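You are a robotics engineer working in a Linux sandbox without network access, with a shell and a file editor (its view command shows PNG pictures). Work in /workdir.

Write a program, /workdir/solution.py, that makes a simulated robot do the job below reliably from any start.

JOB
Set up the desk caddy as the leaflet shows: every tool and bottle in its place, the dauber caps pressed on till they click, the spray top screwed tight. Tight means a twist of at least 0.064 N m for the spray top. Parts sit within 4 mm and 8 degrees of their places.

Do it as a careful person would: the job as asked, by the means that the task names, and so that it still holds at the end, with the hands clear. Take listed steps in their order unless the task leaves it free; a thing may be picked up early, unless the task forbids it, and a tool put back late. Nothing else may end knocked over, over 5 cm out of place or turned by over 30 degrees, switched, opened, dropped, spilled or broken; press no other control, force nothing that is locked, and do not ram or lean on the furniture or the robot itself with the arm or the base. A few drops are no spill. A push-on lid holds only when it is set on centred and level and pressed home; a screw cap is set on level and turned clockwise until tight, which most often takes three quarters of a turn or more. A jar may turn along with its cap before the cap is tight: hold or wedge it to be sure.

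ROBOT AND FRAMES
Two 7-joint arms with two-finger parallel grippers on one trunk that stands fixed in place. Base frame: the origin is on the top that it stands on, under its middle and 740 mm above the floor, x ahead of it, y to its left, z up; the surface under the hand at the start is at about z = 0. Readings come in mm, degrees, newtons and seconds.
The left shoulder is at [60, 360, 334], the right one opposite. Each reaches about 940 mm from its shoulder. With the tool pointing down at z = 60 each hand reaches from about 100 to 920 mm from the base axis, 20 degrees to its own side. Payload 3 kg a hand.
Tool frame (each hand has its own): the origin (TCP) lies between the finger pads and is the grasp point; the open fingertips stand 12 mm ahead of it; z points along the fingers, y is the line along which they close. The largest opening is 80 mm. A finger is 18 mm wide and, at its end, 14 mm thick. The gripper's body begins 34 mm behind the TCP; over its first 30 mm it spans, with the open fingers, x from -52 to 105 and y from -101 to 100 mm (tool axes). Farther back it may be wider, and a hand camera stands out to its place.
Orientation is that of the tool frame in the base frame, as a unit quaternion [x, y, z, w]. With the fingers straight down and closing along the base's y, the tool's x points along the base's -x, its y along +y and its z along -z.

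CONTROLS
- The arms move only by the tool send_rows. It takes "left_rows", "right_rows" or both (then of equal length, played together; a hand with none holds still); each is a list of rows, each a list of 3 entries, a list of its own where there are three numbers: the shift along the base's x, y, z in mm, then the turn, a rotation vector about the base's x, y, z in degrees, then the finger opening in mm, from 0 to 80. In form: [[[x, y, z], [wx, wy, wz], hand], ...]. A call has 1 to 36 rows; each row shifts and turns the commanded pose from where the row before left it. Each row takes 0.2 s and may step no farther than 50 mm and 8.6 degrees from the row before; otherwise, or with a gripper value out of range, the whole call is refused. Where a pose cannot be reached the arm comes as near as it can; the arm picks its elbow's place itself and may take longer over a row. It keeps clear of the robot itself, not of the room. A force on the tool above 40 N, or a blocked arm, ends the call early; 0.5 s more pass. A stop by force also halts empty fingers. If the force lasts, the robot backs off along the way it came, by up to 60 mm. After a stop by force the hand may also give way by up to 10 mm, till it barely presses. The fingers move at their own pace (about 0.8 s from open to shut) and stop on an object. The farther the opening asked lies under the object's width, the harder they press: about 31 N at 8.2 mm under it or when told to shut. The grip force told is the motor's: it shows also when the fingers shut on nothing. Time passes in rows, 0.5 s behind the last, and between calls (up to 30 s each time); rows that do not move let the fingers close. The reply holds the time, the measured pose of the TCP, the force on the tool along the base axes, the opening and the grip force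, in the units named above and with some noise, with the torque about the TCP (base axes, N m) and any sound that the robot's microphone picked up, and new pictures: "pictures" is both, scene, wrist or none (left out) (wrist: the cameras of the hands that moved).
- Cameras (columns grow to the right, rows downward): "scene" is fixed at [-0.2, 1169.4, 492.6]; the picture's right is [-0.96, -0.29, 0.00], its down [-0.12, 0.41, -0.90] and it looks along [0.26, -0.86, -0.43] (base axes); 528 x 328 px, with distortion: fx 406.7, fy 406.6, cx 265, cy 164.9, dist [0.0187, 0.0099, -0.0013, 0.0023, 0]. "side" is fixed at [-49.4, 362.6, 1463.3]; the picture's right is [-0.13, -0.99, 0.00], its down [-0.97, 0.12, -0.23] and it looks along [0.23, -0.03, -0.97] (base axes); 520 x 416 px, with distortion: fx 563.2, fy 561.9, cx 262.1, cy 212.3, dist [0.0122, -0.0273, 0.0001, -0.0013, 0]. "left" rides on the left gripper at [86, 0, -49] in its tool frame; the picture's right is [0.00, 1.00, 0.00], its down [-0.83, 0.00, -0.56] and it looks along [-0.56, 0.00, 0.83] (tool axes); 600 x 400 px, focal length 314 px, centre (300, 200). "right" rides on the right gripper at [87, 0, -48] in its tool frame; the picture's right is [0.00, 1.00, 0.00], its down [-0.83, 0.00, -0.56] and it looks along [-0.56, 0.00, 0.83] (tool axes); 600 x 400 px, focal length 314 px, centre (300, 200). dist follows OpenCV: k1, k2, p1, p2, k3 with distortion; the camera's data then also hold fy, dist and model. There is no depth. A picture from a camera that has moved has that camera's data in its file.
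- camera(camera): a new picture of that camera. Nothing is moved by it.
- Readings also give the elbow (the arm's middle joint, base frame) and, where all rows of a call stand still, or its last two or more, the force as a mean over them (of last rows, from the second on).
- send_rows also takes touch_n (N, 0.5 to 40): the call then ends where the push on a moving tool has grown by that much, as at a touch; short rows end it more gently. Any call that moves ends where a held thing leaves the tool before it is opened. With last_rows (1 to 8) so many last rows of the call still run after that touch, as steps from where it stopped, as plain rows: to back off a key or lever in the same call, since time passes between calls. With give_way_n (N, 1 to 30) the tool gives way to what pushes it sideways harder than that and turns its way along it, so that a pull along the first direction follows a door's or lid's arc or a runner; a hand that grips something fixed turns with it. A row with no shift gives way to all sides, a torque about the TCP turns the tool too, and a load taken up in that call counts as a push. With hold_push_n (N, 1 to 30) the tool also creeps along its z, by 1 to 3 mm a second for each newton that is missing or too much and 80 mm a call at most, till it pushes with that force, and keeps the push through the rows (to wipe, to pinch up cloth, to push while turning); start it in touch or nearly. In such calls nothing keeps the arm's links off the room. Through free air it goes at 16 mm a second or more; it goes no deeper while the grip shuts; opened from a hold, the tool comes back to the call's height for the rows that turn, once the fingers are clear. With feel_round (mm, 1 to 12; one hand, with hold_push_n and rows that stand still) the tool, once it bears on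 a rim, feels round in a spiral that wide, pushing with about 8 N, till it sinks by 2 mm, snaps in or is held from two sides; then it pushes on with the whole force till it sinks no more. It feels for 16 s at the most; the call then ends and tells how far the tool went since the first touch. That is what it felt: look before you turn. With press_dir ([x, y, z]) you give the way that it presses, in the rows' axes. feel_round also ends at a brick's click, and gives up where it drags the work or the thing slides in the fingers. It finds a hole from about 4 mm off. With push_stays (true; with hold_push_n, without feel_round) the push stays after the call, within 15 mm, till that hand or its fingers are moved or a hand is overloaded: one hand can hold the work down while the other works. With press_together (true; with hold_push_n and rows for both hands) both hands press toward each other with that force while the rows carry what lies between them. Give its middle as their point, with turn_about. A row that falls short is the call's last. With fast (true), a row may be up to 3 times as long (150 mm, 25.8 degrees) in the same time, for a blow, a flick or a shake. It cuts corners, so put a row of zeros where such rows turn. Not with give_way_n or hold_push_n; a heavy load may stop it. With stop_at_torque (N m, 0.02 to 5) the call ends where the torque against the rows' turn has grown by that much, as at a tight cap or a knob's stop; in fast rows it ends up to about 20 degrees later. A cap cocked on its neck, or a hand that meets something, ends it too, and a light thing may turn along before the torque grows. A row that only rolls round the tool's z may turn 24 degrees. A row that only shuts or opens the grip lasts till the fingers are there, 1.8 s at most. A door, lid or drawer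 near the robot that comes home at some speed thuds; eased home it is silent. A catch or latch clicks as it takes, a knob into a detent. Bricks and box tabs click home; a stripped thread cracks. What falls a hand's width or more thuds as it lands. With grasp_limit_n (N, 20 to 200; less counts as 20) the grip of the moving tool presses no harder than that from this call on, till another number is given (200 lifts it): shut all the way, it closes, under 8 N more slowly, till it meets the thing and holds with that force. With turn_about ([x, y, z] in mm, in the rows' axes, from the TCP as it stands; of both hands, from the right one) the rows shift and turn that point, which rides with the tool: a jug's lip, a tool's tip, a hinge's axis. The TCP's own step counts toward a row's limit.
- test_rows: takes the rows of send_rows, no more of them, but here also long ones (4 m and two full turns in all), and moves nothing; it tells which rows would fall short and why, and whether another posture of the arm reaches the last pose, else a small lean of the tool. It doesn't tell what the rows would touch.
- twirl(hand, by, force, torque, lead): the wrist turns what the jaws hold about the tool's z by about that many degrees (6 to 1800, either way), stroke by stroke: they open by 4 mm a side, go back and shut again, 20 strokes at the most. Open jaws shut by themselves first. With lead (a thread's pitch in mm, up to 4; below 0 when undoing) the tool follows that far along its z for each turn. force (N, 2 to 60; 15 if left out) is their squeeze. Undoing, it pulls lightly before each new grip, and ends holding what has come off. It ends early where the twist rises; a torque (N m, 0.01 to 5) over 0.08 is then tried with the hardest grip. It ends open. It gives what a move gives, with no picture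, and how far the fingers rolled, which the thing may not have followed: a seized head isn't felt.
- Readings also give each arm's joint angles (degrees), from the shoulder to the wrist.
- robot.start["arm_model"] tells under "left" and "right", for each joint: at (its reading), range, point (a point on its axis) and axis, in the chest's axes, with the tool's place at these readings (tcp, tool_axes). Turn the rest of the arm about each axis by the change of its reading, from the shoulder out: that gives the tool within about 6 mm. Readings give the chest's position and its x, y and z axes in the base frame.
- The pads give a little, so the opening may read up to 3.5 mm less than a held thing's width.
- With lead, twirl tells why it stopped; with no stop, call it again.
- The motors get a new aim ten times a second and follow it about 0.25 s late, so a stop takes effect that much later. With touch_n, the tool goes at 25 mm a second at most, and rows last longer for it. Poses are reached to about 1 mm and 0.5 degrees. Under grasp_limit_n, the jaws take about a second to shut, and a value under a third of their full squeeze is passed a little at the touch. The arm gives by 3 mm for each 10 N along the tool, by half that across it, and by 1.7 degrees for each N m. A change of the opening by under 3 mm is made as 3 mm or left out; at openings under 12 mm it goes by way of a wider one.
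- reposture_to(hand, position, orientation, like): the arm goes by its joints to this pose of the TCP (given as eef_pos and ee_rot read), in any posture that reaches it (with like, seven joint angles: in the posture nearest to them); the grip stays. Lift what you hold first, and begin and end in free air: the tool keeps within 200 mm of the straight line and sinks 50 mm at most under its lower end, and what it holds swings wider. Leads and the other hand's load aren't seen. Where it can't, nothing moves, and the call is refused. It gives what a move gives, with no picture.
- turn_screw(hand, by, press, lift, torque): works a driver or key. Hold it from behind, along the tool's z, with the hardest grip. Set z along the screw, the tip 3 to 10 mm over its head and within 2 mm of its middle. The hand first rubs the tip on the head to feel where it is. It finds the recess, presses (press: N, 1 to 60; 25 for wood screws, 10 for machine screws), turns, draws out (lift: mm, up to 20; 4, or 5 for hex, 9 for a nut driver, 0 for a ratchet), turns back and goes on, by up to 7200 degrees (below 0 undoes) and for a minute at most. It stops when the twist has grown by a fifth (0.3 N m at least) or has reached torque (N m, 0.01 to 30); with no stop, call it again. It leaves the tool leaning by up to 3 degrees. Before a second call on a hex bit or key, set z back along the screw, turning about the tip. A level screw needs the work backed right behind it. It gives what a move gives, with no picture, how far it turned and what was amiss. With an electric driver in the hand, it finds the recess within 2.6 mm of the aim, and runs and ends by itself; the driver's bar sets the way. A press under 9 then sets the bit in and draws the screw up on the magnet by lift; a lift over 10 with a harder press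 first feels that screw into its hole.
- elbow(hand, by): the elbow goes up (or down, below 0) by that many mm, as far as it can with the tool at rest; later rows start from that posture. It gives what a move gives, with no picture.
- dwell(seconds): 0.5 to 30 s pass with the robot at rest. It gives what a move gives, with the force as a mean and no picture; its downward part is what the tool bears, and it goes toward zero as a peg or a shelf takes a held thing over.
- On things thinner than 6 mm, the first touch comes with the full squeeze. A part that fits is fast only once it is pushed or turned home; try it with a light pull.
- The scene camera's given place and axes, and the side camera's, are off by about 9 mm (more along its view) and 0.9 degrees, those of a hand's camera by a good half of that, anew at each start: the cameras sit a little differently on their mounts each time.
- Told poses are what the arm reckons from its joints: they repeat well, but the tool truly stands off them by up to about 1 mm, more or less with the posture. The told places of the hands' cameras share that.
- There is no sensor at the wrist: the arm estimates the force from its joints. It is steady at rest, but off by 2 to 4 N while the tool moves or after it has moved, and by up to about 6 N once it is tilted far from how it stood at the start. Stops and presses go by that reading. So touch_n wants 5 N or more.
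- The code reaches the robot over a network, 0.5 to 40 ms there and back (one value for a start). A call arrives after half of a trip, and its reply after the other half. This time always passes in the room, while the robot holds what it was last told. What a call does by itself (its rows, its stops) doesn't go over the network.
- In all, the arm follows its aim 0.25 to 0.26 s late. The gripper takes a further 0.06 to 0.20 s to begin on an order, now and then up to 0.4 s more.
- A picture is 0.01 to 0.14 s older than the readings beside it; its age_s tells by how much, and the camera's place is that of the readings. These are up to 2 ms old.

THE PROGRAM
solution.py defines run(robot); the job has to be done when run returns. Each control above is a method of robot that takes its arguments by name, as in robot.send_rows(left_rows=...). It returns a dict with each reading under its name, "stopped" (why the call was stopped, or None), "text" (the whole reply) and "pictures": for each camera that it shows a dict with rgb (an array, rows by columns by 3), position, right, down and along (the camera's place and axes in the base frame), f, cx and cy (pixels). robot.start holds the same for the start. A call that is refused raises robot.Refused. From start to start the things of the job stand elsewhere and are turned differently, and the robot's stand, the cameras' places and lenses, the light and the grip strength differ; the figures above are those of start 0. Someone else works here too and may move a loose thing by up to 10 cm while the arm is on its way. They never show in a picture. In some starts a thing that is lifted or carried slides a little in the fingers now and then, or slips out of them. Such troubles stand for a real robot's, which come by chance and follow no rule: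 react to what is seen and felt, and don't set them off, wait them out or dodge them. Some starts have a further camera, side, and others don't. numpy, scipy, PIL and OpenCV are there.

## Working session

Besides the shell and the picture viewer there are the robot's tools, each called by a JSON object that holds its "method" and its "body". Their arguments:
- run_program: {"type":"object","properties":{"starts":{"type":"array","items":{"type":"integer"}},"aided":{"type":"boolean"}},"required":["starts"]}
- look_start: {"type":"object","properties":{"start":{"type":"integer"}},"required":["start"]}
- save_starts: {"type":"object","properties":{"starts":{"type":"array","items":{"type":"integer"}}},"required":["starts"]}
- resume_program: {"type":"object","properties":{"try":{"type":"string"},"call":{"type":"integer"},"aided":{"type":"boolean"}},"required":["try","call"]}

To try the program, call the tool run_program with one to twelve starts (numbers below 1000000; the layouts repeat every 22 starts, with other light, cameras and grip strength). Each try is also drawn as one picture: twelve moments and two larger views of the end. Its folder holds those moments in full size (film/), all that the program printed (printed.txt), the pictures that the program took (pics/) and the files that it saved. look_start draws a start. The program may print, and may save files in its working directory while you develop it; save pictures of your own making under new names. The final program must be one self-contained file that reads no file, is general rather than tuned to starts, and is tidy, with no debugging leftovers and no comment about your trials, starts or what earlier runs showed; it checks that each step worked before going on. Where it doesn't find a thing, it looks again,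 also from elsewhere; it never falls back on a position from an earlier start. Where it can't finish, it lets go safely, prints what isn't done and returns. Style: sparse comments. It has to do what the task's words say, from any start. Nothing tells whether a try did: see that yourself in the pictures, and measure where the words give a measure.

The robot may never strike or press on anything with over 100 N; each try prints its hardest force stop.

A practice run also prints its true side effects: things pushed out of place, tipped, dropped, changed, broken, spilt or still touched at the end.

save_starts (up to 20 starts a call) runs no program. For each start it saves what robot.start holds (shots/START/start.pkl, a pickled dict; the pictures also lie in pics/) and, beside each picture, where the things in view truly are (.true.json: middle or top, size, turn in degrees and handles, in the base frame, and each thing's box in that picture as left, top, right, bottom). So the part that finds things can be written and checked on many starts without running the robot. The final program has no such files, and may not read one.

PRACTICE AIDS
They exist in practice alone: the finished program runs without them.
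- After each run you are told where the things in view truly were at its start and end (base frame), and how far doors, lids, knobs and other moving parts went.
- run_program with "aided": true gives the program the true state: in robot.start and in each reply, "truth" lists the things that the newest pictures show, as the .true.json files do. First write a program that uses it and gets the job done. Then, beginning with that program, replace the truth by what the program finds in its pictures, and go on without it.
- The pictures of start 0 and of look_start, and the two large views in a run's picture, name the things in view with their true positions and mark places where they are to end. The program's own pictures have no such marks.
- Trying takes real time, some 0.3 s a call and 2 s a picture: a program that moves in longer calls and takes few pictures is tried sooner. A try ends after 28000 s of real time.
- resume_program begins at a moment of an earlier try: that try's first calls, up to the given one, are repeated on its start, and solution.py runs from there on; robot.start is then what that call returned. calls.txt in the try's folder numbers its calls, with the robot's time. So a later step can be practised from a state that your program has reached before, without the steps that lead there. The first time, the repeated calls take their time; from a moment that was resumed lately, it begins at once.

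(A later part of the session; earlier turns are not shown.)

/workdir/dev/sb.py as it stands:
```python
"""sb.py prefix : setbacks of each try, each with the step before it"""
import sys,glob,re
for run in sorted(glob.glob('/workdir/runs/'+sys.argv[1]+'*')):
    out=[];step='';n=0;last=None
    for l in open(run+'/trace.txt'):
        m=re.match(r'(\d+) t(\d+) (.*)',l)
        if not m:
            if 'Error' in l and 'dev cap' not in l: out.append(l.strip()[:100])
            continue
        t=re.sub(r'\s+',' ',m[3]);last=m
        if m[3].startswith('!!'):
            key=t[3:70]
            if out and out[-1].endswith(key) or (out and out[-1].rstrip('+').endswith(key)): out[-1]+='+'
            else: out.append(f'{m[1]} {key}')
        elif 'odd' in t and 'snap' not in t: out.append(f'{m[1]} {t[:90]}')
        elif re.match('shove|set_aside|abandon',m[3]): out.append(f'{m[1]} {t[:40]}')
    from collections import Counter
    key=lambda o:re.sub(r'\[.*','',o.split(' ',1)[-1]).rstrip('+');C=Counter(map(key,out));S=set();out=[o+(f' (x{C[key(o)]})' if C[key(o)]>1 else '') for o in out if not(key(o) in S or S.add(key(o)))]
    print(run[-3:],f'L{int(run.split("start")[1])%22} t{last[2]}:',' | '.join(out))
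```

{"method": "run_program", "body": {"starts": [410,426,427,437,440,441,443,444,445,446,447,450], "aided": true}}

```text
start 410: the program ran to its end; ended at 196 s after 195 calls; force stops 0; side effects: caddy sprayer is still touched; picture: runs/047_start410/film.png
truly, at the start (base frame, mm): desk caddy middle [313.0, 327.0, 15.0], turned -89.0 degrees; spotted cup middle [520.0, 654.0, 39.0], turned -123.0 degrees; dome brush middle [424.0, 39.0, 28.0], turned -85.0 degrees; caddy divider middle [441.0, 180.0, 44.0], turned -99.0 degrees; pocket ruler middle [254.0, 640.0, 16.0], turned 171.0 degrees; paper creaser middle [343.0, 635.0, 17.0], turned 171.0 degrees; black dauber middle [506.0, -19.0, 39.0], turned 178.0 degrees; teal dauber middle [454.0, 388.0, 39.0], turned 74.0 degrees; pink dauber middle [224.0, 23.0, 39.0], turned 102.0 degrees; spritz bottle middle [86.0, 136.0, 40.0], turned -17.0 degrees; mini mister middle [269.0, -43.0, 41.0], turned 163.0 degrees; stamp scrubber middle [180.0, 208.0, 31.0], turned 60.0 degrees; mop brush middle [209.0, 640.0, 20.0], turned 170.0 degrees; glue pen middle [301.0, 646.0, 20.0], turned 171.0 degrees; detail brush middle [386.0, 620.0, 19.0], turned 171.0 degrees; dauber cap middle [214.0, 130.0, 10.0], turned 2.0 degrees
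truly, at the end (base frame, mm): desk caddy middle [313.0, 327.0, 15.0], turned -89.0 degrees; spotted cup middle [520.0, 654.0, 39.0], turned -123.0 degrees; dome brush middle [424.0, 39.0, 28.0], turned -85.0 degrees; caddy divider middle [441.0, 180.0, 44.0], turned -99.0 degrees; pocket ruler middle [254.0, 640.0, 16.0], turned 171.0 degrees; paper creaser middle [343.0, 635.0, 17.0], turned 171.0 degrees; black dauber middle [506.0, -19.0, 39.0], turned 178.0 degrees; teal dauber middle [454.0, 388.0, 39.0], turned 74.0 degrees; pink dauber middle [224.0, 23.0, 39.0], turned 102.0 degrees; spritz bottle middle [86.0, 136.0, 40.0], turned -17.0 degrees; mini mister middle [269.0, -43.0, 41.0], turned 163.0 degrees; stamp scrubber middle [180.0, 208.0, 31.0], turned 60.0 degrees; mop brush middle [209.0, 640.0, 20.0], turned 170.0 degrees; glue pen middle [301.0, 646.0, 20.0], turned 171.0 degrees; detail brush middle [386.0, 620.0, 19.0], turned 171.0 degrees; dauber cap middle [214.0, 130.0, 10.0], turned 2.0 degrees
CRASH RuntimeError('dev cap')

start 426: the program ran to its end; ended at 2162 s after 1312 calls; force stops 0; side effects: none; picture: runs/047_start426/film.png
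truly, at the start (base frame, mm): desk caddy middle [308.0, -70.0, 15.0], turned -90.0 degrees; spotted cup middle [468.0, 65.0, 39.0], turned -137.0 degrees; dome brush middle [272.0, -314.0, 28.0], turned 155.0 degrees; caddy divider middle [478.0, -177.0, 44.0], turned -81.0 degrees; pocket ruler middle [189.0, 203.0, 16.0], turned 176.0 degrees; paper creaser middle [278.0, 207.0, 17.0], turned 176.0 degrees; black dauber middle [594.0, -400.0, 39.0], turned 40.0 degrees; teal dauber middle [502.0, -312.0, 39.0], turned -61.0 degrees; pink dauber middle [295.0, -438.0, 39.0], turned 33.0 degrees; spritz bottle middle [402.0, -256.0, 40.0], turned 66.0 degrees; mini mister middle [300.0, -248.0, 41.0], turned 122.0 degrees; stamp scrubber middle [229.0, -406.0, 31.0], turned -123.0 degrees; mop brush middle [144.0, 198.0, 20.0], turned 176.0 degrees; glue pen middle [235.0, 214.0, 20.0], turned 176.0 degrees; detail brush middle [322.0, 196.0, 19.0], turned 176.0 degrees; dauber cap middle [162.0, -115.0, 10.0], turned 85.0 degrees
truly, at the end (base frame, mm): desk caddy middle [308.0, -73.0, 15.0], turned -89.0 degrees; spotted cup middle [344.0, 30.0, 45.0], turned -88.0 degrees; dome brush middle [265.0, 33.0, 34.0], turned -99.0 degrees; caddy divider middle [308.0, -53.0, 46.0], turned 1.0 degrees; pocket ruler middle [248.0, -22.0, 81.0], turned -90.0 degrees; paper creaser middle [283.0, -21.0, 71.0], turned -89.0 degrees; black dauber middle [350.0, -90.0, 45.0], turned 132.0 degrees; teal dauber middle [351.0, -138.0, 45.0], turned -61.0 degrees; pink dauber middle [351.0, -189.0, 45.0], turned -139.0 degrees; spritz bottle middle [268.0, -90.0, 46.0], turned 99.0 degrees; mini mister middle [268.0, -140.0, 47.0], turned 123.0 degrees; stamp scrubber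 middle [270.0, -191.0, 37.0], turned 87.0 degrees; mop brush middle [358.0, 11.0, 94.0], turned 83.0 degrees; glue pen middle [332.0, 9.0, 73.0], turned 90.0 degrees; detail brush middle [344.0, 32.0, 85.0], turned 130.0 degrees; dauber cap middle [350.0, -90.0, 80.0], turned 83.0 degrees
1312 The caddy is set up.

start 427: the program ran to its end; ended at 1623 s after 964 calls; force stops 0; side effects: none; picture: runs/047_start427/film.png
truly, at the start (base frame, mm): desk caddy middle [308.0, 230.0, 15.0], turned -90.0 degrees; spotted cup middle [602.0, 489.0, 39.0], turned -107.0 degrees; dome brush middle [450.0, 229.0, 28.0], turned 142.0 degrees; caddy divider middle [442.0, 62.0, 44.0], turned -106.0 degrees; pocket ruler middle [346.0, 522.0, 16.0], turned 163.0 degrees; paper creaser middle [433.0, 506.0, 17.0], turned 163.0 degrees; black dauber middle [341.0, 32.0, 39.0], turned -20.0 degrees; teal dauber middle [453.0, -82.0, 39.0], turned 22.0 degrees; pink dauber middle [151.0, -168.0, 39.0], turned 25.0 degrees; spritz bottle middle [155.0, 119.0, 40.0], turned -62.0 degrees; mini mister middle [254.0, 21.0, 41.0], turned -61.0 degrees; stamp scrubber middle [297.0, -70.0, 31.0], turned -82.0 degrees; mop brush middle [301.0, 528.0, 20.0], turned 163.0 degrees; glue pen middle [393.0, 522.0, 20.0], turned 163.0 degrees; detail brush middle [474.0, 485.0, 19.0], turned 163.0 degrees; dauber cap middle [169.0, -97.0, 10.0], turned -63.0 degrees
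truly, at the end (base frame, mm): desk caddy middle [310.0, 233.0, 15.0], turned -92.0 degrees; spotted cup middle [350.0, 337.0, 45.0], turned -92.0 degrees; dome brush middle [270.0, 344.0, 34.0], turned -109.0 degrees; caddy divider middle [311.0, 254.0, 46.0], turned 178.0 degrees; pocket ruler middle [252.0, 288.0, 81.0], turned -91.0 degrees; paper creaser middle [287.0, 286.0, 71.0], turned -92.0 degrees; black dauber middle [353.0, 216.0, 45.0], turned 70.0 degrees; teal dauber middle [351.0, 166.0, 45.0], turned 38.0 degrees; pink dauber middle [350.0, 117.0, 45.0], turned -140.0 degrees; spritz bottle middle [269.0, 219.0, 46.0], turned -63.0 degrees; mini mister middle [269.0, 169.0, 47.0], turned 2.0 degrees; stamp scrubber middle [267.0, 119.0, 37.0], turned 97.0 degrees; mop brush middle [363.0, 316.0, 94.0], turned 70.0 degrees; glue pen middle [336.0, 316.0, 73.0], turned 86.0 degrees; detail brush middle [350.0, 339.0, 85.0], turned 127.0 degrees; dauber cap middle [353.0, 216.0, 80.0], turned -139.0 degrees
964 The caddy is set up.

start 437: the program ran to its end; ended at 1571 s after 912 calls; force stops 0; side effects: none; picture: runs/047_start437/film.png
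truly, at the start (base frame, mm): desk caddy middle [316.0, 442.0, 15.0], turned -85.0 degrees; spotted cup middle [470.0, 539.0, 39.0], turned 3.0 degrees; dome brush middle [489.0, 221.0, 28.0], turned -89.0 degrees; caddy divider middle [459.0, 385.0, 44.0], turned -91.0 degrees; pocket ruler middle [224.0, 726.0, 16.0], turned 171.0 degrees; paper creaser middle [313.0, 723.0, 17.0], turned 171.0 degrees; black dauber middle [272.0, 61.0, 39.0], turned 46.0 degrees; teal dauber middle [325.0, 140.0, 39.0], turned 111.0 degrees; pink dauber middle [436.0, 129.0, 39.0], turned 134.0 degrees; spritz bottle middle [288.0, 252.0, 40.0], turned 27.0 degrees; mini mister middle [610.0, 157.0, 41.0], turned -51.0 degrees; stamp scrubber middle [639.0, 269.0, 31.0], turned -1.0 degrees; mop brush middle [179.0, 725.0, 20.0], turned 171.0 degrees; glue pen middle [271.0, 733.0, 20.0], turned 171.0 degrees; detail brush middle [356.0, 708.0, 19.0], turned 171.0 degrees; dauber cap middle [160.0, 243.0, 10.0], turned -12.0 degrees
truly, at the end (base frame, mm): desk caddy middle [316.0, 442.0, 15.0], turned -85.0 degrees; spotted cup middle [344.0, 548.0, 45.0], turned -86.0 degrees; dome brush middle [264.0, 546.0, 34.0], turned -70.0 degrees; caddy divider middle [315.0, 462.0, 46.0], turned 4.0 degrees; pocket ruler middle [253.0, 489.0, 81.0], turned -86.0 degrees; paper creaser middle [289.0, 492.0, 71.0], turned -85.0 degrees; black dauber middle [359.0, 429.0, 45.0], turned 72.0 degrees; teal dauber middle [364.0, 380.0, 45.0], turned 162.0 degrees; pink dauber middle [367.0, 331.0, 45.0], turned 153.0 degrees; spritz bottle middle [278.0, 423.0, 46.0], turned -55.0 degrees; mini mister middle [281.0, 374.0, 47.0], turned 43.0 degrees; stamp scrubber middle [286.0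, 323.0, 37.0], turned 49.0 degrees; mop brush middle [359.0, 529.0, 94.0], turned 75.0 degrees; glue pen middle [332.0, 528.0, 73.0], turned -174.0 degrees; detail brush middle [345.0, 551.0, 85.0], turned 136.0 degrees; dauber cap middle [364.0, 380.0, 80.0], turned -42.0 degrees
912 The caddy is set up.

start 440: the program ran to its end; ended at 2076 s after 1214 calls; force stops 1, the hardest at 50 N; side effects: none; picture: runs/047_start440/film.png
truly, at the start (base frame, mm): desk caddy middle [320.0, 344.0, 15.0], turned -91.0 degrees; spotted cup middle [456.0, 462.0, 39.0], turned -85.0 degrees; dome brush middle [184.0, 210.0, 28.0], turned -17.0 degrees; caddy divider middle [444.0, 296.0, 44.0], turned -86.0 degrees; pocket ruler middle [256.0, 636.0, 16.0], turned 176.0 degrees; paper creaser middle [345.0, 639.0, 17.0], turned 176.0 degrees; black dauber middle [443.0, -27.0, 39.0], turned 28.0 degrees; teal dauber middle [500.0, 126.0, 39.0], turned -143.0 degrees; pink dauber middle [519.0, 32.0, 39.0], turned -134.0 degrees; spritz bottle middle [530.0, -115.0, 40.0], turned -2.0 degrees; mini mister middle [437.0, 168.0, 41.0], turned -65.0 degrees; stamp scrubber middle [340.0, 137.0, 31.0], turned 5.0 degrees; mop brush middle [211.0, 632.0, 20.0], turned 176.0 degrees; glue pen middle [302.0, 646.0, 20.0], turned 176.0 degrees; detail brush middle [389.0, 629.0, 19.0], turned 176.0 degrees; dauber cap middle [159.0, 444.0, 10.0], turned 11.0 degrees
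truly, at the end (base frame, mm): desk caddy middle [320.0, 347.0, 15.0], turned -92.0 degrees; spotted cup middle [360.0, 451.0, 45.0], turned -91.0 degrees; dome brush middle [280.0, 456.0, 34.0], turned 161.0 degrees; caddy divider middle [321.0, 366.0, 46.0], turned 178.0 degrees; pocket ruler middle [261.0, 401.0, 81.0], turned -92.0 degrees; paper creaser middle [298.0, 400.0, 71.0], turned -92.0 degrees; black dauber middle [362.0, 329.0, 45.0], turned 114.0 degrees; teal dauber middle [360.0, 280.0, 45.0], turned 123.0 degrees; pink dauber middle [359.0, 230.0, 45.0], turned -89.0 degrees; spritz bottle middle [278.0, 332.0, 46.0], turned 28.0 degrees; mini mister middle [278.0, 283.0, 47.0], turned -171.0 degrees; stamp scrubber middle [276.0, 232.0, 37.0], turned -57.0 degrees; mop brush middle [373.0, 431.0, 94.0], turned 76.0 degrees; glue pen middle [347.0, 431.0, 73.0], turned 148.0 degrees; detail brush middle [360.0, 454.0, 85.0], turned 127.0 degrees; dauber cap middle [359.0, 230.0, 80.0], turned 28.0 degrees
1214 Not done: ruler

start 441: the program ran to its end; ended at 2205 s after 1292 calls; force stops 0; side effects: none; picture: runs/047_start441/film.png
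truly, at the start (base frame, mm): desk caddy middle [305.0, 309.0, 15.0], turned -91.0 degrees; spotted cup middle [456.0, 420.0, 39.0], turned -149.0 degrees; dome brush middle [135.0, 230.0, 28.0], turned 2.0 degrees; caddy divider middle [489.0, 257.0, 44.0], turned -82.0 degrees; pocket ruler middle [227.0, 643.0, 16.0], turned 176.0 degrees; paper creaser middle [315.0, 647.0, 17.0], turned 176.0 degrees; black dauber middle [384.0, -54.0, 39.0], turned 49.0 degrees; teal dauber middle [491.0, 104.0, 39.0], turned 56.0 degrees; pink dauber middle [494.0, 45.0, 39.0], turned 171.0 degrees; spritz bottle middle [138.0, 70.0, 40.0], turned 7.0 degrees; mini mister middle [126.0, 131.0, 41.0], turned 119.0 degrees; stamp scrubber middle [530.0, -35.0, 31.0], turned -82.0 degrees; mop brush middle [182.0, 638.0, 20.0], turned 176.0 degrees; glue pen middle [273.0, 654.0, 20.0], turned 176.0 degrees; detail brush middle [360.0, 637.0, 19.0], turned 176.0 degrees; dauber cap middle [182.0, 311.0, 10.0], turned 16.0 degrees
truly, at the end (base frame, mm): desk caddy middle [305.0, 311.0, 15.0], turned -91.0 degrees; spotted cup middle [344.0, 414.0, 45.0], turned -91.0 degrees; dome brush middle [264.0, 420.0, 34.0], turned 166.0 degrees; caddy divider middle [306.0, 331.0, 46.0], turned 179.0 degrees; pocket ruler middle [247.0, 365.0, 81.0], turned -92.0 degrees; paper creaser middle [282.0, 363.0, 71.0], turned -94.0 degrees; black dauber middle [347.0, 294.0, 45.0], turned -100.0 degrees; teal dauber middle [346.0, 244.0, 45.0], turned 107.0 degrees; pink dauber middle [345.0, 194.0, 45.0], turned 171.0 degrees; spritz bottle middle [264.0, 295.0, 46.0], turned 163.0 degrees; mini mister middle [263.0, 246.0, 47.0], turned 164.0 degrees; stamp scrubber middle [262.0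, 197.0, 37.0], turned 53.0 degrees; mop brush middle [357.0, 394.0, 94.0], turned 76.0 degrees; glue pen middle [331.0, 395.0, 73.0], turned 88.0 degrees; detail brush middle [345.0, 416.0, 85.0], turned 129.0 degrees; dauber cap middle [346.0, 244.0, 80.0], turned -43.0 degrees
1292 The caddy is set up.

start 443: the program ran to its end; ended at 1536 s after 917 calls; force stops 0; side effects: none; picture: runs/047_start443/film.png
truly, at the start (base frame, mm): desk caddy middle [323.0, 143.0, 15.0], turned -95.0 degrees; spotted cup middle [598.0, 391.0, 39.0], turned 138.0 degrees; dome brush middle [304.0, -95.0, 28.0], turned 55.0 degrees; caddy divider middle [470.0, 20.0, 44.0], turned -97.0 degrees; pocket ruler middle [366.0, 443.0, 16.0], turned 165.0 degrees; paper creaser middle [454.0, 430.0, 17.0], turned 165.0 degrees; black dauber middle [487.0, -236.0, 39.0], turned 23.0 degrees; teal dauber middle [184.0, -18.0, 39.0], turned 93.0 degrees; pink dauber middle [448.0, -145.0, 39.0], turned 163.0 degrees; spritz bottle middle [68.0, -160.0, 40.0], turned 94.0 degrees; mini mister middle [215.0, -125.0, 41.0], turned 42.0 degrees; stamp scrubber middle [253.0, -212.0, 31.0], turned 161.0 degrees; mop brush middle [321.0, 447.0, 20.0], turned 165.0 degrees; glue pen middle [413.0, 445.0, 20.0], turned 165.0 degrees; detail brush middle [496.0, 411.0, 19.0], turned 165.0 degrees; dauber cap middle [157.0, 168.0, 10.0], turned 170.0 degrees
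truly, at the end (base frame, mm): desk caddy middle [325.0, 144.0, 15.0], turned -95.0 degrees; spotted cup middle [369.0, 244.0, 45.0], turned -97.0 degrees; dome brush middle [291.0, 258.0, 34.0], turned -100.0 degrees; caddy divider middle [326.0, 164.0, 46.0], turned 175.0 degrees; pocket ruler middle [270.0, 202.0, 81.0], turned -94.0 degrees; paper creaser middle [306.0, 198.0, 71.0], turned -96.0 degrees; black dauber middle [366.0, 125.0, 45.0], turned 111.0 degrees; teal dauber middle [361.0, 75.0, 45.0], turned 23.0 degrees; pink dauber middle [356.0, 26.0, 45.0], turned 72.0 degrees; spritz bottle middle [283.0, 131.0, 46.0], turned -164.0 degrees; mini mister middle [278.0, 82.0, 47.0], turned 37.0 degrees; stamp scrubber middle [275.0, 33.0, 37.0], turned -70.0 degrees; mop brush middle [380.0, 222.0, 94.0], turned 35.0 degrees; glue pen middle [355.0, 226.0, 73.0], turned 145.0 degrees; detail brush middle [369.0, 246.0, 85.0], turned 123.0 degrees; dauber cap middle [366.0, 125.0, 80.0], turned 138.0 degrees
917 The caddy is set up.

start 444: the program ran to its end; ended at 1818 s after 1094 calls; force stops 0; side effects: none; picture: runs/047_start444/film.png
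truly, at the start (base frame, mm): desk caddy middle [316.0, 223.0, 15.0], turned -90.0 degrees; spotted cup middle [463.0, 13.0, 39.0], turned -94.0 degrees; dome brush middle [189.0, 138.0, 28.0], turned 103.0 degrees; caddy divider middle [479.0, 223.0, 44.0], turned -87.0 degrees; pocket ruler middle [222.0, 528.0, 16.0], turned 147.0 degrees; paper creaser middle [301.0, 489.0, 17.0], turned 147.0 degrees; black dauber middle [100.0, -56.0, 39.0], turned 172.0 degrees; teal dauber middle [182.0, 291.0, 39.0], turned -96.0 degrees; pink dauber middle [473.0, -98.0, 39.0], turned -145.0 degrees; spritz bottle middle [312.0, -48.0, 40.0], turned -140.0 degrees; mini mister middle [371.0, -79.0, 41.0], turned -130.0 degrees; stamp scrubber middle [228.0, -126.0, 31.0], turned 159.0 degrees; mop brush middle [180.0, 546.0, 20.0], turned 147.0 degrees; glue pen middle [267.0, 515.0, 20.0], turned 147.0 degrees; detail brush middle [335.0, 458.0, 19.0], turned 147.0 degrees; dauber cap middle [354.0, 22.0, 10.0], turned 134.0 degrees
truly, at the end (base frame, mm): desk caddy middle [317.0, 225.0, 15.0], turned -90.0 degrees; spotted cup middle [354.0, 330.0, 45.0], turned -89.0 degrees; dome brush middle [275.0, 333.0, 34.0], turned 148.0 degrees; caddy divider middle [317.0, 245.0, 46.0], turned 0.0 degrees; pocket ruler middle [258.0, 277.0, 81.0], turned -90.0 degrees; paper creaser middle [294.0, 277.0, 71.0], turned -90.0 degrees; black dauber middle [360.0, 210.0, 45.0], turned 101.0 degrees; teal dauber middle [358.0, 158.0, 45.0], turned -107.0 degrees; pink dauber middle [359.0, 109.0, 45.0], turned -143.0 degrees; spritz bottle middle [277.0, 210.0, 46.0], turned 11.0 degrees; mini mister middle [278.0, 159.0, 47.0], turned 20.0 degrees; stamp scrubber middle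 [276.0, 109.0, 37.0], turned -6.0 degrees; mop brush middle [367.0, 311.0, 94.0], turned -89.0 degrees; glue pen middle [342.0, 311.0, 73.0], turned 143.0 degrees; detail brush middle [353.0, 333.0, 85.0], turned 113.0 degrees; dauber cap middle [358.0, 158.0, 80.0], turned 149.0 degrees
1094 The caddy is set up.

start 445: the program ran to its end; ended at 1395 s after 860 calls; force stops 0; side effects: none; picture: runs/047_start445/film.png
truly, at the start (base frame, mm): desk caddy middle [318.0, 140.0, 15.0], turned -92.0 degrees; spotted cup middle [116.0, 183.0, 39.0], turned -44.0 degrees; dome brush middle [330.0, -67.0, 28.0], turned -20.0 degrees; caddy divider middle [443.0, 90.0, 44.0], turned -92.0 degrees; pocket ruler middle [304.0, 433.0, 16.0], turned 177.0 degrees; paper creaser middle [393.0, 439.0, 17.0], turned 177.0 degrees; black dauber middle [328.0, -181.0, 39.0], turned 1.0 degrees; teal dauber middle [424.0, -80.0, 39.0], turned -75.0 degrees; pink dauber middle [614.0, -107.0, 39.0], turned 57.0 degrees; spritz bottle middle [195.0, 30.0, 40.0], turned 127.0 degrees; mini mister middle [497.0, -154.0, 41.0], turned -14.0 degrees; stamp scrubber middle [164.0, -221.0, 31.0], turned -81.0 degrees; mop brush middle [259.0, 428.0, 20.0], turned 177.0 degrees; glue pen middle [350.0, 445.0, 20.0], turned 177.0 degrees; detail brush middle [437.0, 429.0, 19.0], turned 177.0 degrees; dauber cap middle [363.0, -238.0, 10.0], turned -39.0 degrees
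truly, at the end (base frame, mm): desk caddy middle [319.0, 141.0, 15.0], turned -92.0 degrees; spotted cup middle [360.0, 244.0, 45.0], turned -91.0 degrees; dome brush middle [281.0, 251.0, 34.0], turned 158.0 degrees; caddy divider middle [320.0, 161.0, 46.0], turned 178.0 degrees; pocket ruler middle [261.0, 195.0, 81.0], turned -91.0 degrees; paper creaser middle [297.0, 193.0, 71.0], turned -92.0 degrees; black dauber middle [360.0, 122.0, 45.0], turned 20.0 degrees; teal dauber middle [359.0, 73.0, 45.0], turned -59.0 degrees; pink dauber middle [357.0, 23.0, 45.0], turned 88.0 degrees; spritz bottle middle [278.0, 125.0, 46.0], turned -98.0 degrees; mini mister middle [277.0, 77.0, 47.0], turned -17.0 degrees; stamp scrubber middle [275.0, 26.0, 37.0], turned 81.0 degrees; mop brush middle [373.0, 223.0, 94.0], turned 70.0 degrees; glue pen middle [348.0, 223.0, 73.0], turned 77.0 degrees; detail brush middle [360.0, 245.0, 85.0], turned 128.0 degrees; dauber cap middle [357.0, 23.0, 80.0], turned -40.0 degrees
860 The caddy is set up.

start 446: the program ran to its end; ended at 1950 s after 1117 calls; force stops 0; side effects: none; picture: runs/047_start446/film.png
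truly, at the start (base frame, mm): desk caddy middle [308.0, 228.0, 15.0], turned -104.0 degrees; spotted cup middle [482.0, 303.0, 39.0], turned -110.0 degrees; dome brush middle [237.0, -10.0, 28.0], turned -140.0 degrees; caddy divider middle [458.0, 160.0, 44.0], turned -90.0 degrees; pocket ruler middle [378.0, 537.0, 16.0], turned 172.0 degrees; paper creaser middle [467.0, 534.0, 17.0], turned 172.0 degrees; black dauber middle [510.0, 171.0, 39.0], turned 178.0 degrees; teal dauber middle [250.0, -108.0, 39.0], turned 5.0 degrees; pink dauber middle [397.0, -86.0, 39.0], turned 16.0 degrees; spritz bottle middle [554.0, -20.0, 40.0], turned -118.0 degrees; mini mister middle [331.0, -21.0, 41.0], turned -166.0 degrees; stamp scrubber middle [633.0, -75.0, 31.0], turned -97.0 degrees; mop brush middle [333.0, 537.0, 20.0], turned 172.0 degrees; glue pen middle [425.0, 544.0, 20.0], turned 172.0 degrees; detail brush middle [511.0, 520.0, 19.0], turned 172.0 degrees; dauber cap middle [31.0, 133.0, 10.0], turned -87.0 degrees
truly, at the end (base frame, mm): desk caddy middle [309.0, 230.0, 15.0], turned -105.0 degrees; spotted cup middle [370.0, 321.0, 45.0], turned -105.0 degrees; dome brush middle [295.0, 347.0, 34.0], turned -15.0 degrees; caddy divider middle [314.0, 250.0, 46.0], turned -15.0 degrees; pocket ruler middle [264.0, 296.0, 81.0], turned -105.0 degrees; paper creaser middle [300.0, 287.0, 71.0], turned -105.0 degrees; black dauber middle [346.0, 204.0, 45.0], turned -122.0 degrees; teal dauber middle [332.0, 156.0, 45.0], turned 170.0 degrees; pink dauber middle [320.0, 107.0, 45.0], turned 75.0 degrees; spritz bottle middle [265.0, 226.0, 46.0], turned 95.0 degrees; mini mister middle [253.0, 178.0, 47.0], turned -166.0 degrees; stamp scrubber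 middle [240.0, 128.0, 37.0], turned -83.0 degrees; mop brush middle [377.0, 298.0, 94.0], turned 63.0 degrees; glue pen middle [352.0, 305.0, 73.0], turned 131.0 degrees; detail brush middle [371.0, 324.0, 85.0], turned 132.0 degrees; dauber cap middle [320.0, 107.0, 80.0], turned -105.0 degrees
1117 The caddy is set up.

start 447: the program ran to its end; ended at 1548 s after 923 calls; force stops 1, the hardest at 40 N; side effects: none; picture: runs/047_start447/film.png
truly, at the start (base frame, mm): desk caddy middle [329.0, 39.0, 15.0], turned -95.0 degrees; spotted cup middle [485.0, 165.0, 39.0], turned -105.0 degrees; dome brush middle [146.0, -172.0, 28.0], turned 178.0 degrees; caddy divider middle [467.0, 21.0, 44.0], turned -87.0 degrees; pocket ruler middle [305.0, 352.0, 16.0], turned 169.0 degrees; paper creaser middle [393.0, 345.0, 17.0], turned 169.0 degrees; black dauber middle [478.0, -377.0, 39.0], turned -170.0 degrees; teal dauber middle [377.0, -177.0, 39.0], turned 176.0 degrees; pink dauber middle [422.0, -333.0, 39.0], turned -7.0 degrees; spritz bottle middle [149.0, -1.0, 40.0], turned 169.0 degrees; mini mister middle [393.0, -267.0, 41.0], turned 113.0 degrees; stamp scrubber middle [439.0, -211.0, 31.0], turned -48.0 degrees; mop brush middle [259.0, 353.0, 20.0], turned 169.0 degrees; glue pen middle [352.0, 357.0, 20.0], turned 169.0 degrees; detail brush middle [436.0, 329.0, 19.0], turned 169.0 degrees; dauber cap middle [153.0, 90.0, 10.0], turned 124.0 degrees
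truly, at the end (base frame, mm): desk caddy middle [329.0, 38.0, 15.0], turned -95.0 degrees; spotted cup middle [375.0, 138.0, 45.0], turned -95.0 degrees; dome brush middle [296.0, 150.0, 34.0], turned -157.0 degrees; caddy divider middle [331.0, 58.0, 46.0], turned -5.0 degrees; pocket ruler middle [272.0, 95.0, 81.0], turned -95.0 degrees; paper creaser middle [309.0, 92.0, 71.0], turned -95.0 degrees; black dauber middle [369.0, 18.0, 45.0], turned -131.0 degrees; teal dauber middle [366.0, -32.0, 45.0], turned 171.0 degrees; pink dauber middle [361.0, -82.0, 45.0], turned -13.0 degrees; spritz bottle middle [287.0, 27.0, 46.0], turned -37.0 degrees; mini mister middle [284.0, -25.0, 47.0], turned 122.0 degrees; stamp scrubber middle [278.0, -74.0, 37.0], turned -82.0 degrees; mop brush middle [386.0, 116.0, 94.0], turned -22.0 degrees; glue pen middle [361.0, 118.0, 73.0], turned 145.0 degrees; detail brush middle [375.0, 139.0, 85.0], turned 124.0 degrees; dauber cap middle [369.0, 18.0, 80.0], turned 131.0 degrees
923 The caddy is set up.

start 450: the program ran to its end; ended at 2515 s after 1422 calls; force stops 0; side effects: caddy ruler is still touched; picture: runs/047_start450/film.png
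truly, at the start (base frame, mm): desk caddy middle [253.0, 280.0, 15.0], turned -90.0 degrees; spotted cup middle [395.0, 358.0, 39.0], turned -67.0 degrees; dome brush middle [21.0, 97.0, 28.0], turned -47.0 degrees; caddy divider middle [371.0, 220.0, 44.0], turned -88.0 degrees; pocket ruler middle [214.0, 558.0, 16.0], turned -154.0 degrees; paper creaser middle [289.0, 606.0, 17.0], turned -154.0 degrees; black dauber middle [234.0, -87.0, 39.0], turned 2.0 degrees; teal dauber middle [375.0, -45.0, 39.0], turned 100.0 degrees; pink dauber middle [122.0, 228.0, 39.0], turned -27.0 degrees; spritz bottle middle [195.0, -23.0, 40.0], turned -86.0 degrees; mini mister middle [376.0, 10.0, 41.0], turned -153.0 degrees; stamp scrubber middle [134.0, 152.0, 31.0], turned -41.0 degrees; mop brush middle [177.0, 532.0, 20.0], turned -154.0 degrees; glue pen middle [249.0, 591.0, 20.0], turned -154.0 degrees; detail brush middle [333.0, 619.0, 19.0], turned -154.0 degrees; dauber cap middle [278.0, 94.0, 10.0], turned -6.0 degrees
truly, at the end (base frame, mm): desk caddy middle [254.0, 283.0, 15.0], turned -91.0 degrees; spotted cup middle [291.0, 388.0, 45.0], turned -89.0 degrees; dome brush middle [212.0, 391.0, 34.0], turned -17.0 degrees; caddy divider middle [254.0, 302.0, 46.0], turned -1.0 degrees; pocket ruler middle [196.0, 335.0, 130.0], turned -91.0 degrees; paper creaser middle [231.0, 335.0, 71.0], turned -91.0 degrees; black dauber middle [296.0, 265.0, 45.0], turned -165.0 degrees; teal dauber middle [295.0, 217.0, 45.0], turned 113.0 degrees; pink dauber middle [296.0, 166.0, 45.0], turned -78.0 degrees; spritz bottle middle [213.0, 267.0, 46.0], turned -34.0 degrees; mini mister middle [214.0, 218.0, 47.0], turned -170.0 degrees; stamp scrubber middle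 [213.0, 167.0, 37.0], turned -73.0 degrees; mop brush middle [305.0, 368.0, 94.0], turned -104.0 degrees; glue pen middle [280.0, 367.0, 73.0], turned 93.0 degrees; detail brush middle [291.0, 391.0, 85.0], turned 128.0 degrees; dauber cap middle [296.0, 166.0, 80.0], turned -10.0 degrees
CRASH RuntimeError('dev cap')
```

```bash
cd /workdir && python dev/sb.py 047 2>&1 | cut -c1-220
```

```text
410 L14 t166: 68 set_aside spray top | 79  odd {'left hand out of reach, approached as far as the arm can': "row 2 (row 2: the arm w | 79 spray top: the left hand falls short | 87 spray top: the left hand finds no way th
426 L8 t2162: 64 set_aside spray top | 799 ruler: it has shifted in the fingers | 850 ruler: it won't go in++++++ | 1244 ruler: the hands can't meet | 1312 The caddy is set up.
427 L9 t1623: 282 mister: it slipped out of the right hand | 769 creaser: the right hand finds no way there | 876 ruler: the right hand finds no way there | 964 The caddy is set up.
437 L19 t1571: 67 set_aside spray top | 912 The caddy is set up.
440 L0 t2076: 58 set_aside third cap | 896 ruler: the right hand finds no way there+++ | 1149 ruler: it has shifted in the fingers | 1179 ruler: no hand gets at it+++ | 1214 Not done: ruler
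441 L1 t2205: 67 set_aside second cap | 207 first cap: it isn't where it was | 322 spritz bottle: it slipped out of the right hand | 375 spritz bottle: no hand gets at it+ | 636 creaser: the right hand finds no way there
443 L3 t1536: 235 second cap: it won't go in | 619 cup: it isn't where it was | 917 The caddy is set up.
444 L4 t1818: 71 set_aside third cap | 71 set_aside mister | 102 set_aside spray top | 102 set_aside dome brush | 806 mop brush: the hands can't meet | 1003 ruler: the right hand finds no way there | 1094 The caddy is se
445 L5 t1395: 64 set_aside spray top | 860 The caddy is set up.
446 L6 t1950: 80 divider: it slipped out of the right hand | 170 first cap: it isn't where it was | 352 spray top: it slipped out of the left hand | 630 dome brush: it slipped out of the right hand+ | 936 ruler: the righ
447 L7 t1548: 82 divider: it has shifted in the fingers | 126 black dauber: it slipped out of the right hand | 923 The caddy is set up.
450 L10 t2515: 248 third cap: it won't go in | 1112 ruler: the right hand finds no way there
```

```bash
cd /workdir && cat dev/tr.py | head -30; python dev/tr.py 047_start410 60 200 | cut -c1-260
```

```text
"""tr.py run [lo hi] : compact trace (steps only without a range)"""
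import sys,glob,re
run=sorted(glob.glob('/workdir/runs/'+sys.argv[1]+'*'))[-1];lo,hi=map(int,sys.argv[2:4]) if len(sys.argv)>3 else (0,10**6)
seen={};n=0
for l in open(run+'/trace.txt'):
    m=re.match(r'(\d+) t\d+ (.*)',l)
    if not m:
        if "Error" in l and "dev cap" not in l: print(l.rstrip()[:150])
        continue
    i,t=int(m[1]),m[2]
    if not lo<=i<=hi or (len(sys.argv)<4 and t.startswith('  ') and 'odd' not in t): continue
    k=(i,t);seen[k]=seen.get(k,0)+1
    if seen[k]==1:
        print(i,re.sub(r'\s+',' ',t)[:170]);n+=1
        if n>=70: print('...');break
62  travel right [ 203. -755. 380.] c0.0 q[-68, -24, -2, 136, 0, 68, 0]
64  travel left [366. 337. 182.] c0.3 q[-32, -9, 33, 150, 11, 70, 4]
67  travel left [400. 380. 166.] c3.3 q[0, -10, -7, 156, 11, 50, -156]
68  calibrate [[2.2, -2.5, -0.9, 0.0, 0.3, 0.1], [0.1, -3.8, 6.9, -0.2, -0.3, -0.2]][312.4 326.4 0. ] y-89.2 t0
68  find rack [301.1 641. 0. ] y170.6 t0 0.60
68  find holder [440.6 179.9 -0. ] y-98.6 t0 0.68
68  find cup [512.6 642.7 -0. ] y-122.6 t0 0.61
68  find black dauber [505.9 -19.6 0. ] y-0.0 t0 0.59
68  find teal dauber [453.8 387.4 0. ] y0.0 t0 0.63
68  find pink dauber [223.5 22.3 0. ] y-0.0 t0 0.65
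68  find spritz bottle [ 85.3 135.5 0. ] y-0.0 t0 0.53
68  find mister [268.7 -43.1 0. ] y0.0 t0 0.76
68  find scrubber [179.5 207.9 0. ] y0.0 t0 0.71
68  find dome brush [423.7 37.9 0. ] y-0.0 t0 0.65
68  find first cap [458.9 -92.6 0. ] y0.0 t0 0.80
68  find second cap [213.3 129.6 0. ] y-0.0 t0 0.79
68  find third cap [509.4 50.5 0. ] y-0.0 t0 0.78
68  find spray top [188.2 354.9 15. ] y10.6 t105 0.62
68 set_aside spray top
68 take spray top left s15 b101 y37 c43.8 at [188.2 354.9 15. ] y10.6 t105
74  travel left [200. 340. 46.] c43.8 q[141, -30, -123, 164, 128, -26, 70]
75  sight spray top [-2. -0.8 0. ] -1.0 0.49
77  feel False left [ 0.3 -0.9 -0.1] F[1. 1. 0.]
79  odd {'left hand out of reach, approached as far as the arm can': "row 2 (row 2: the arm would meet the robot's body; short by 7.0 mm and 0.0 degrees)"}
79 !! spray top: the left hand falls short
79 put_down spray top left [443.6 780. 15. ] y90.0 t105
80  test row 1 (row 1: the arm would meet the robot's body; short by 75.0 mm and 0.0 de
81  test row 1 (row 1: the arm would meet the robot's body; short by 75.0 mm and 0.0 de
82  test row 1 (row 1: the arm would meet the robot's body; short by 75.0 mm and 0.0 de
83  test row 1 (row 1: the arm would meet the robot's body; short by 75.0 mm and 0.0 de
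84  test row 1 (row 1: the arm would meet the robot's body; short by 75.0 mm and 0.0 de
85  test row 1 (row 1: the arm would meet the robot's body; short by 75.0 mm and 0.0 de
86  test row 1 (row 1: the arm would meet the robot's body; short by 75.0 mm and 0.0 de
87  test row 1 (row 1: the arm would meet the robot's body; short by 75.0 mm and 0.0 de
87 !! spray top: the left hand finds no way there
87 put_down spray top left [460. 763.6 15. ] y180.0 t105
88  test row 1 (row 1: the arm would meet the robot's body; short by 75.0 mm and 0.0 de
89  test row 1 (row 1: the arm would meet the robot's body; short by 75.0 mm and 0.0 de
90  test row 1 (row 1: the arm would meet the robot's body; short by 75.0 mm and 0.0 de
91  test row 1 (row 1: the arm would meet the robot's body; short by 75.0 mm and 0.0 de
92  test row 1 (row 1: the arm would meet the robot's body; short by 75.0 mm and 0.0 de
93  test row 1 (row 1: the arm would meet the robot's body; short by 75.0 mm and 0.0 de
94  test row 1 (row 1: the arm would meet the robot's body; short by 75.0 mm and 0.0 de
95  test row 1 (row 1: the arm would meet the robot's body; short by 75.0 mm and 0.0 de
96  test row 1 (row 1: the arm would meet the robot's body; short by 75.0 mm and 0.0 de
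97  test row 1 (row 1: the arm would meet the robot's body; short by 75.0 mm and 0.0 de
98  test row 1 (row 1: the arm would meet the robot's body; short by 75.0 mm and 0.0 de
99  test row 1 (row 1: the arm would meet the robot's body; short by 75.0 mm and 0.0 de
99 !! spray top: the left hand finds no way there
99 put_down spray top left [448.4 768.4 15. ] y135.0 t105
100  test row 1 (row 1: the arm would meet the robot's body; short by 75.0 mm and 0.0 de
101  test row 1 (row 1: the arm would meet the robot's body; short by 75.0 mm and 0.0 de
102  test row 1 (row 1: the arm would meet the robot's body; short by 75.0 mm and 0.0 de
103  test row 1 (row 1: the arm would meet the robot's body; short by 75.0 mm and 0.0 de
104  test row 1 (row 1: the arm would meet the robot's body; short by 75.0 mm and 0.0 de
105  test row 1 (row 1: the arm would meet the robot's body; short by 75.0 mm and 0.0 de
106  test row 1 (row 1: the arm would meet the robot's body; short by 75.0 mm and 0.0 de
107  test row 1 (row 1: the arm would meet the robot's body; short by 75.0 mm and 0.0 de
108  test row 1 (row 1: the arm would meet the robot's body; short by 75.0 mm and 0.0 de
109  test row 1 (row 1: the arm would meet the robot's body; short by 75.0 mm and 0.0 de
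110  test row 1 (row 1: the arm would meet the robot's body; short by 75.0 mm and 0.0 de
111  test row 1 (row 1: the arm would meet the robot's body; short by 75.0 mm and 0.0 de
111 !! spray top: the left hand finds no way there
111 put_down spray top left [320. 63.6 15. ] y180.0 t105
112  test row 1 (row 1: the arm would meet the robot's body; short by 75.0 mm and 0.0 de
113  test row 1 (row 1: the arm would meet the robot's body; short by 75.0 mm and 0.0 de
114  test row 1 (row 1: the arm would meet the robot's body; short by 75.0 mm and 0.0 de
115  test row 1 (row 1: the arm would meet the robot's body; short by 75.0 mm and 0.0 de
115 !! spray top: the left hand finds no way there
115 put_down spray top left [476.4 780. 15. ] y-90.0 t105
...
```

```bash
cd /workdir && python dev/tr.py 047_start440 850 1214 | cut -c1-220
```

```text
851  hold [0. 1.3 1.3] [ 0.2 -0.6 -0.1] like 0.87 wit2 w 5.1 
851  sight caddy [-0.6 -1. 0. ] -0.1 0.72
851  aim [ -0.9 -0.5 -47.8] [ 0.5 -0.1 -0.3] False
852  feel False left [ 0.3 -0.3 -0.7] F[-0. 3. 1.]
853  feel False left [0.2 0.6 5.6] F[1. 0. 8.]
856 take ruler left s60 b-90 y90 c31.6 at [261.2 707.8 15.5] y176.3 t90
865  travel right [ 204. -754. 381.] c0.0 q[-69, -24, -1, 137, -1, 68, 0]
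867  travel left [258. 647. 36.] c2.2 q[-49, 14, -4, 162, 10, 4, -156]
868  sight ruler [ 3.4 -2.1 0. ] -0.2 0.79
870  feel False left [-0. -0. -0.1] F[-0. 1. 0.]
872  hold [0. 0. 0.] [0. 0. 0.] like 0.79 own w 21.1 
872 hand_over ruler left s60 b-90 y90 -> s137 b-30 y-180
874  travel left [499. 247. 222.] c0.0 q[-18, 11, 11, 133, 57, 82, -113]
880  travel right [493. 58. 343.] c0.0 q[31, 1, 11, 122, 23, 40, 41]
883  hold [-5.3 0.6 0.2] [-0.2 0. -0.4] like 0.59 wit2 w 21.1 SLID 
887  feel False left [ 0.1 -0.4 0.7] F[0. 1. 1.]
891 insert ruler right s138 b-30 y-180 c15.4
896  travel left [204. 754. 380.] c0.0 q[-68, -24, -1, 137, -1, 68, 0]
896 !! ruler: the right hand finds no way there
896 hand_over ruler right s138 b-30 y-180 -> s80 b-90 y0
898  travel right [ 454. -180. 311.] c0.0 q[65, -40, -48, 162, 32, 16, -99]
904  travel left [513. 36. 215.] c0.0 q[-9, 17, 29, 132, 87, 61, -158]
907  hold [-2.9 -1.5 0.9] [0.1 0.8 0.2] like 0.33 wit2 w 2.9 
911  feel False left [ 0.7 -0.6 -0.4] F[-0. 1. 0.]
915 hand_over ruler left s80 b-90 y0 -> s137 b30 y0
920  travel right [ 203. -754. 380.] c0.0 q[-68, -24, -2, 137, -1, 68, 0]
922  travel left [485. 241. 187.] c0.0 q[-26, 19, 15, 137, 70, 86, -169]
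930  travel right [431. 47. 323.] c0.0 q[79, -10, -29, 143, 38, 10, 106]
933  hold [ 0.6 -0.7 9.1] [1.8 8.1 0.2] like 0.21 wit2 w 2.9 SLID 
937  feel False left [-0.9 0.4 1. ] F[1. 2. 1.]
941 insert ruler right s139 b30 y0 c15.4
946  travel left [204. 754. 379.] c0.0 q[-69, -24, -1, 137, -1, 68, 1]
956 refused reposture_to it found no way there; nothing moved
958 refused reposture_to it found no way there; nothing moved
961 refused reposture_to it found no way there; nothing moved
962 refused reposture_to it found no way there; nothing moved
963  test row 1 (row 1: the arm would meet the other arm; short by 56.0 mm and 19.0 degr
966 refused reposture_to it found no way there; nothing moved
967 refused reposture_to it found no way there; nothing moved
970 refused reposture_to it found no way there; nothing moved
971 refused reposture_to it found no way there; nothing moved
972  test row 1 (row 1: the arm would meet the other arm; short by 16.0 mm and 44.0 degr
972 !! ruler: the right hand finds no way there
972 hand_over ruler right s139 b30 y0 -> s60 b-90 y90
974  travel right [ 469. -191. 325.] c0.0 q[-30, -16, 36, 135, 46, 77, -159]
980  travel left [473. 15. 232.] c0.0 q[8, 23, 13, 116, 59, 85, -78]
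983  hold [-2.1 -0. -0.2] [-0.1 0.4 0.1] like 0.67 wit2 w 2.2 
987  feel False left [-0.4 0.1 -0.1] F[ 1. 2. -0.]
991 hand_over ruler left s60 b-90 y90 -> s120 b15 y90
996  travel right [ 203. -755. 379.] c0.0 q[-70, -24, 0, 137, 0, 68, 0]
998  travel left [386. 65. 243.] c0.0 q[10, -13, 17, 155, 88, 55, -100]
1003  travel right [ 470. -148. 285.] c0.0 q[4, 4, 4, 127, 48, 87, 77]
1006  hold [-2.4 -0.1 0.7] [ 0.3 -0.5 0.5] like 0.77 wit2 w 20.8 
1010  feel False left [0.4 0.3 0.7] F[2. 2. 0.]
1014 insert ruler right s121 b15 y90 c17.2
1020  travel left [-303. 570. 379.] c0.0 q[-142, -25, -8, 137, -3, 68, 2]
1020 !! ruler: the right hand finds no way there
1020 hand_over ruler right s121 b15 y90 -> s60 b-90 y90
1025  travel left [204. 755. 380.] c0.0 q[-69, -24, -1, 136, 0, 68, 0]
1027  travel right [422. -58. 322.] c0.0 q[18, -20, 12, 147, 62, 46, 85]
1032  travel left [433. 155. 233.] c0.0 q[14, -5, -6, 150, 74, 68, -136]
1035  hold [ 1.6 -0. -1.8] [-0.1 -0.5 0.1] like 0.86 wit2 w 22.1 
1039  feel False left [1.2 0.4 0. ] F[-1. 2. 0.]
1043 hand_over ruler left s60 b-90 y90 -> s134 b52 y0
1049  travel right [ 204. -755. 380.] c0.0 q[-68, -24, -1, 137, -1, 68, 0]
1051  travel left [442. 130. 261.] c0.0 q[19, 21, -6, 111, 39, 110, -53]
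1057  travel right [384. -75. 284.] c0.0 q[38, -20, -9, 154, 68, 48, -144]
1060  hold [-1.6 -0.1 0.9] [ 0.1 1. -0.3] like 0.53 wit2 w 21.1 
1064  feel False left [-0.1 0.2 0.7] F[1. 2. 1.]
1068 insert ruler right s134 b52 y0 c21.9
...
```

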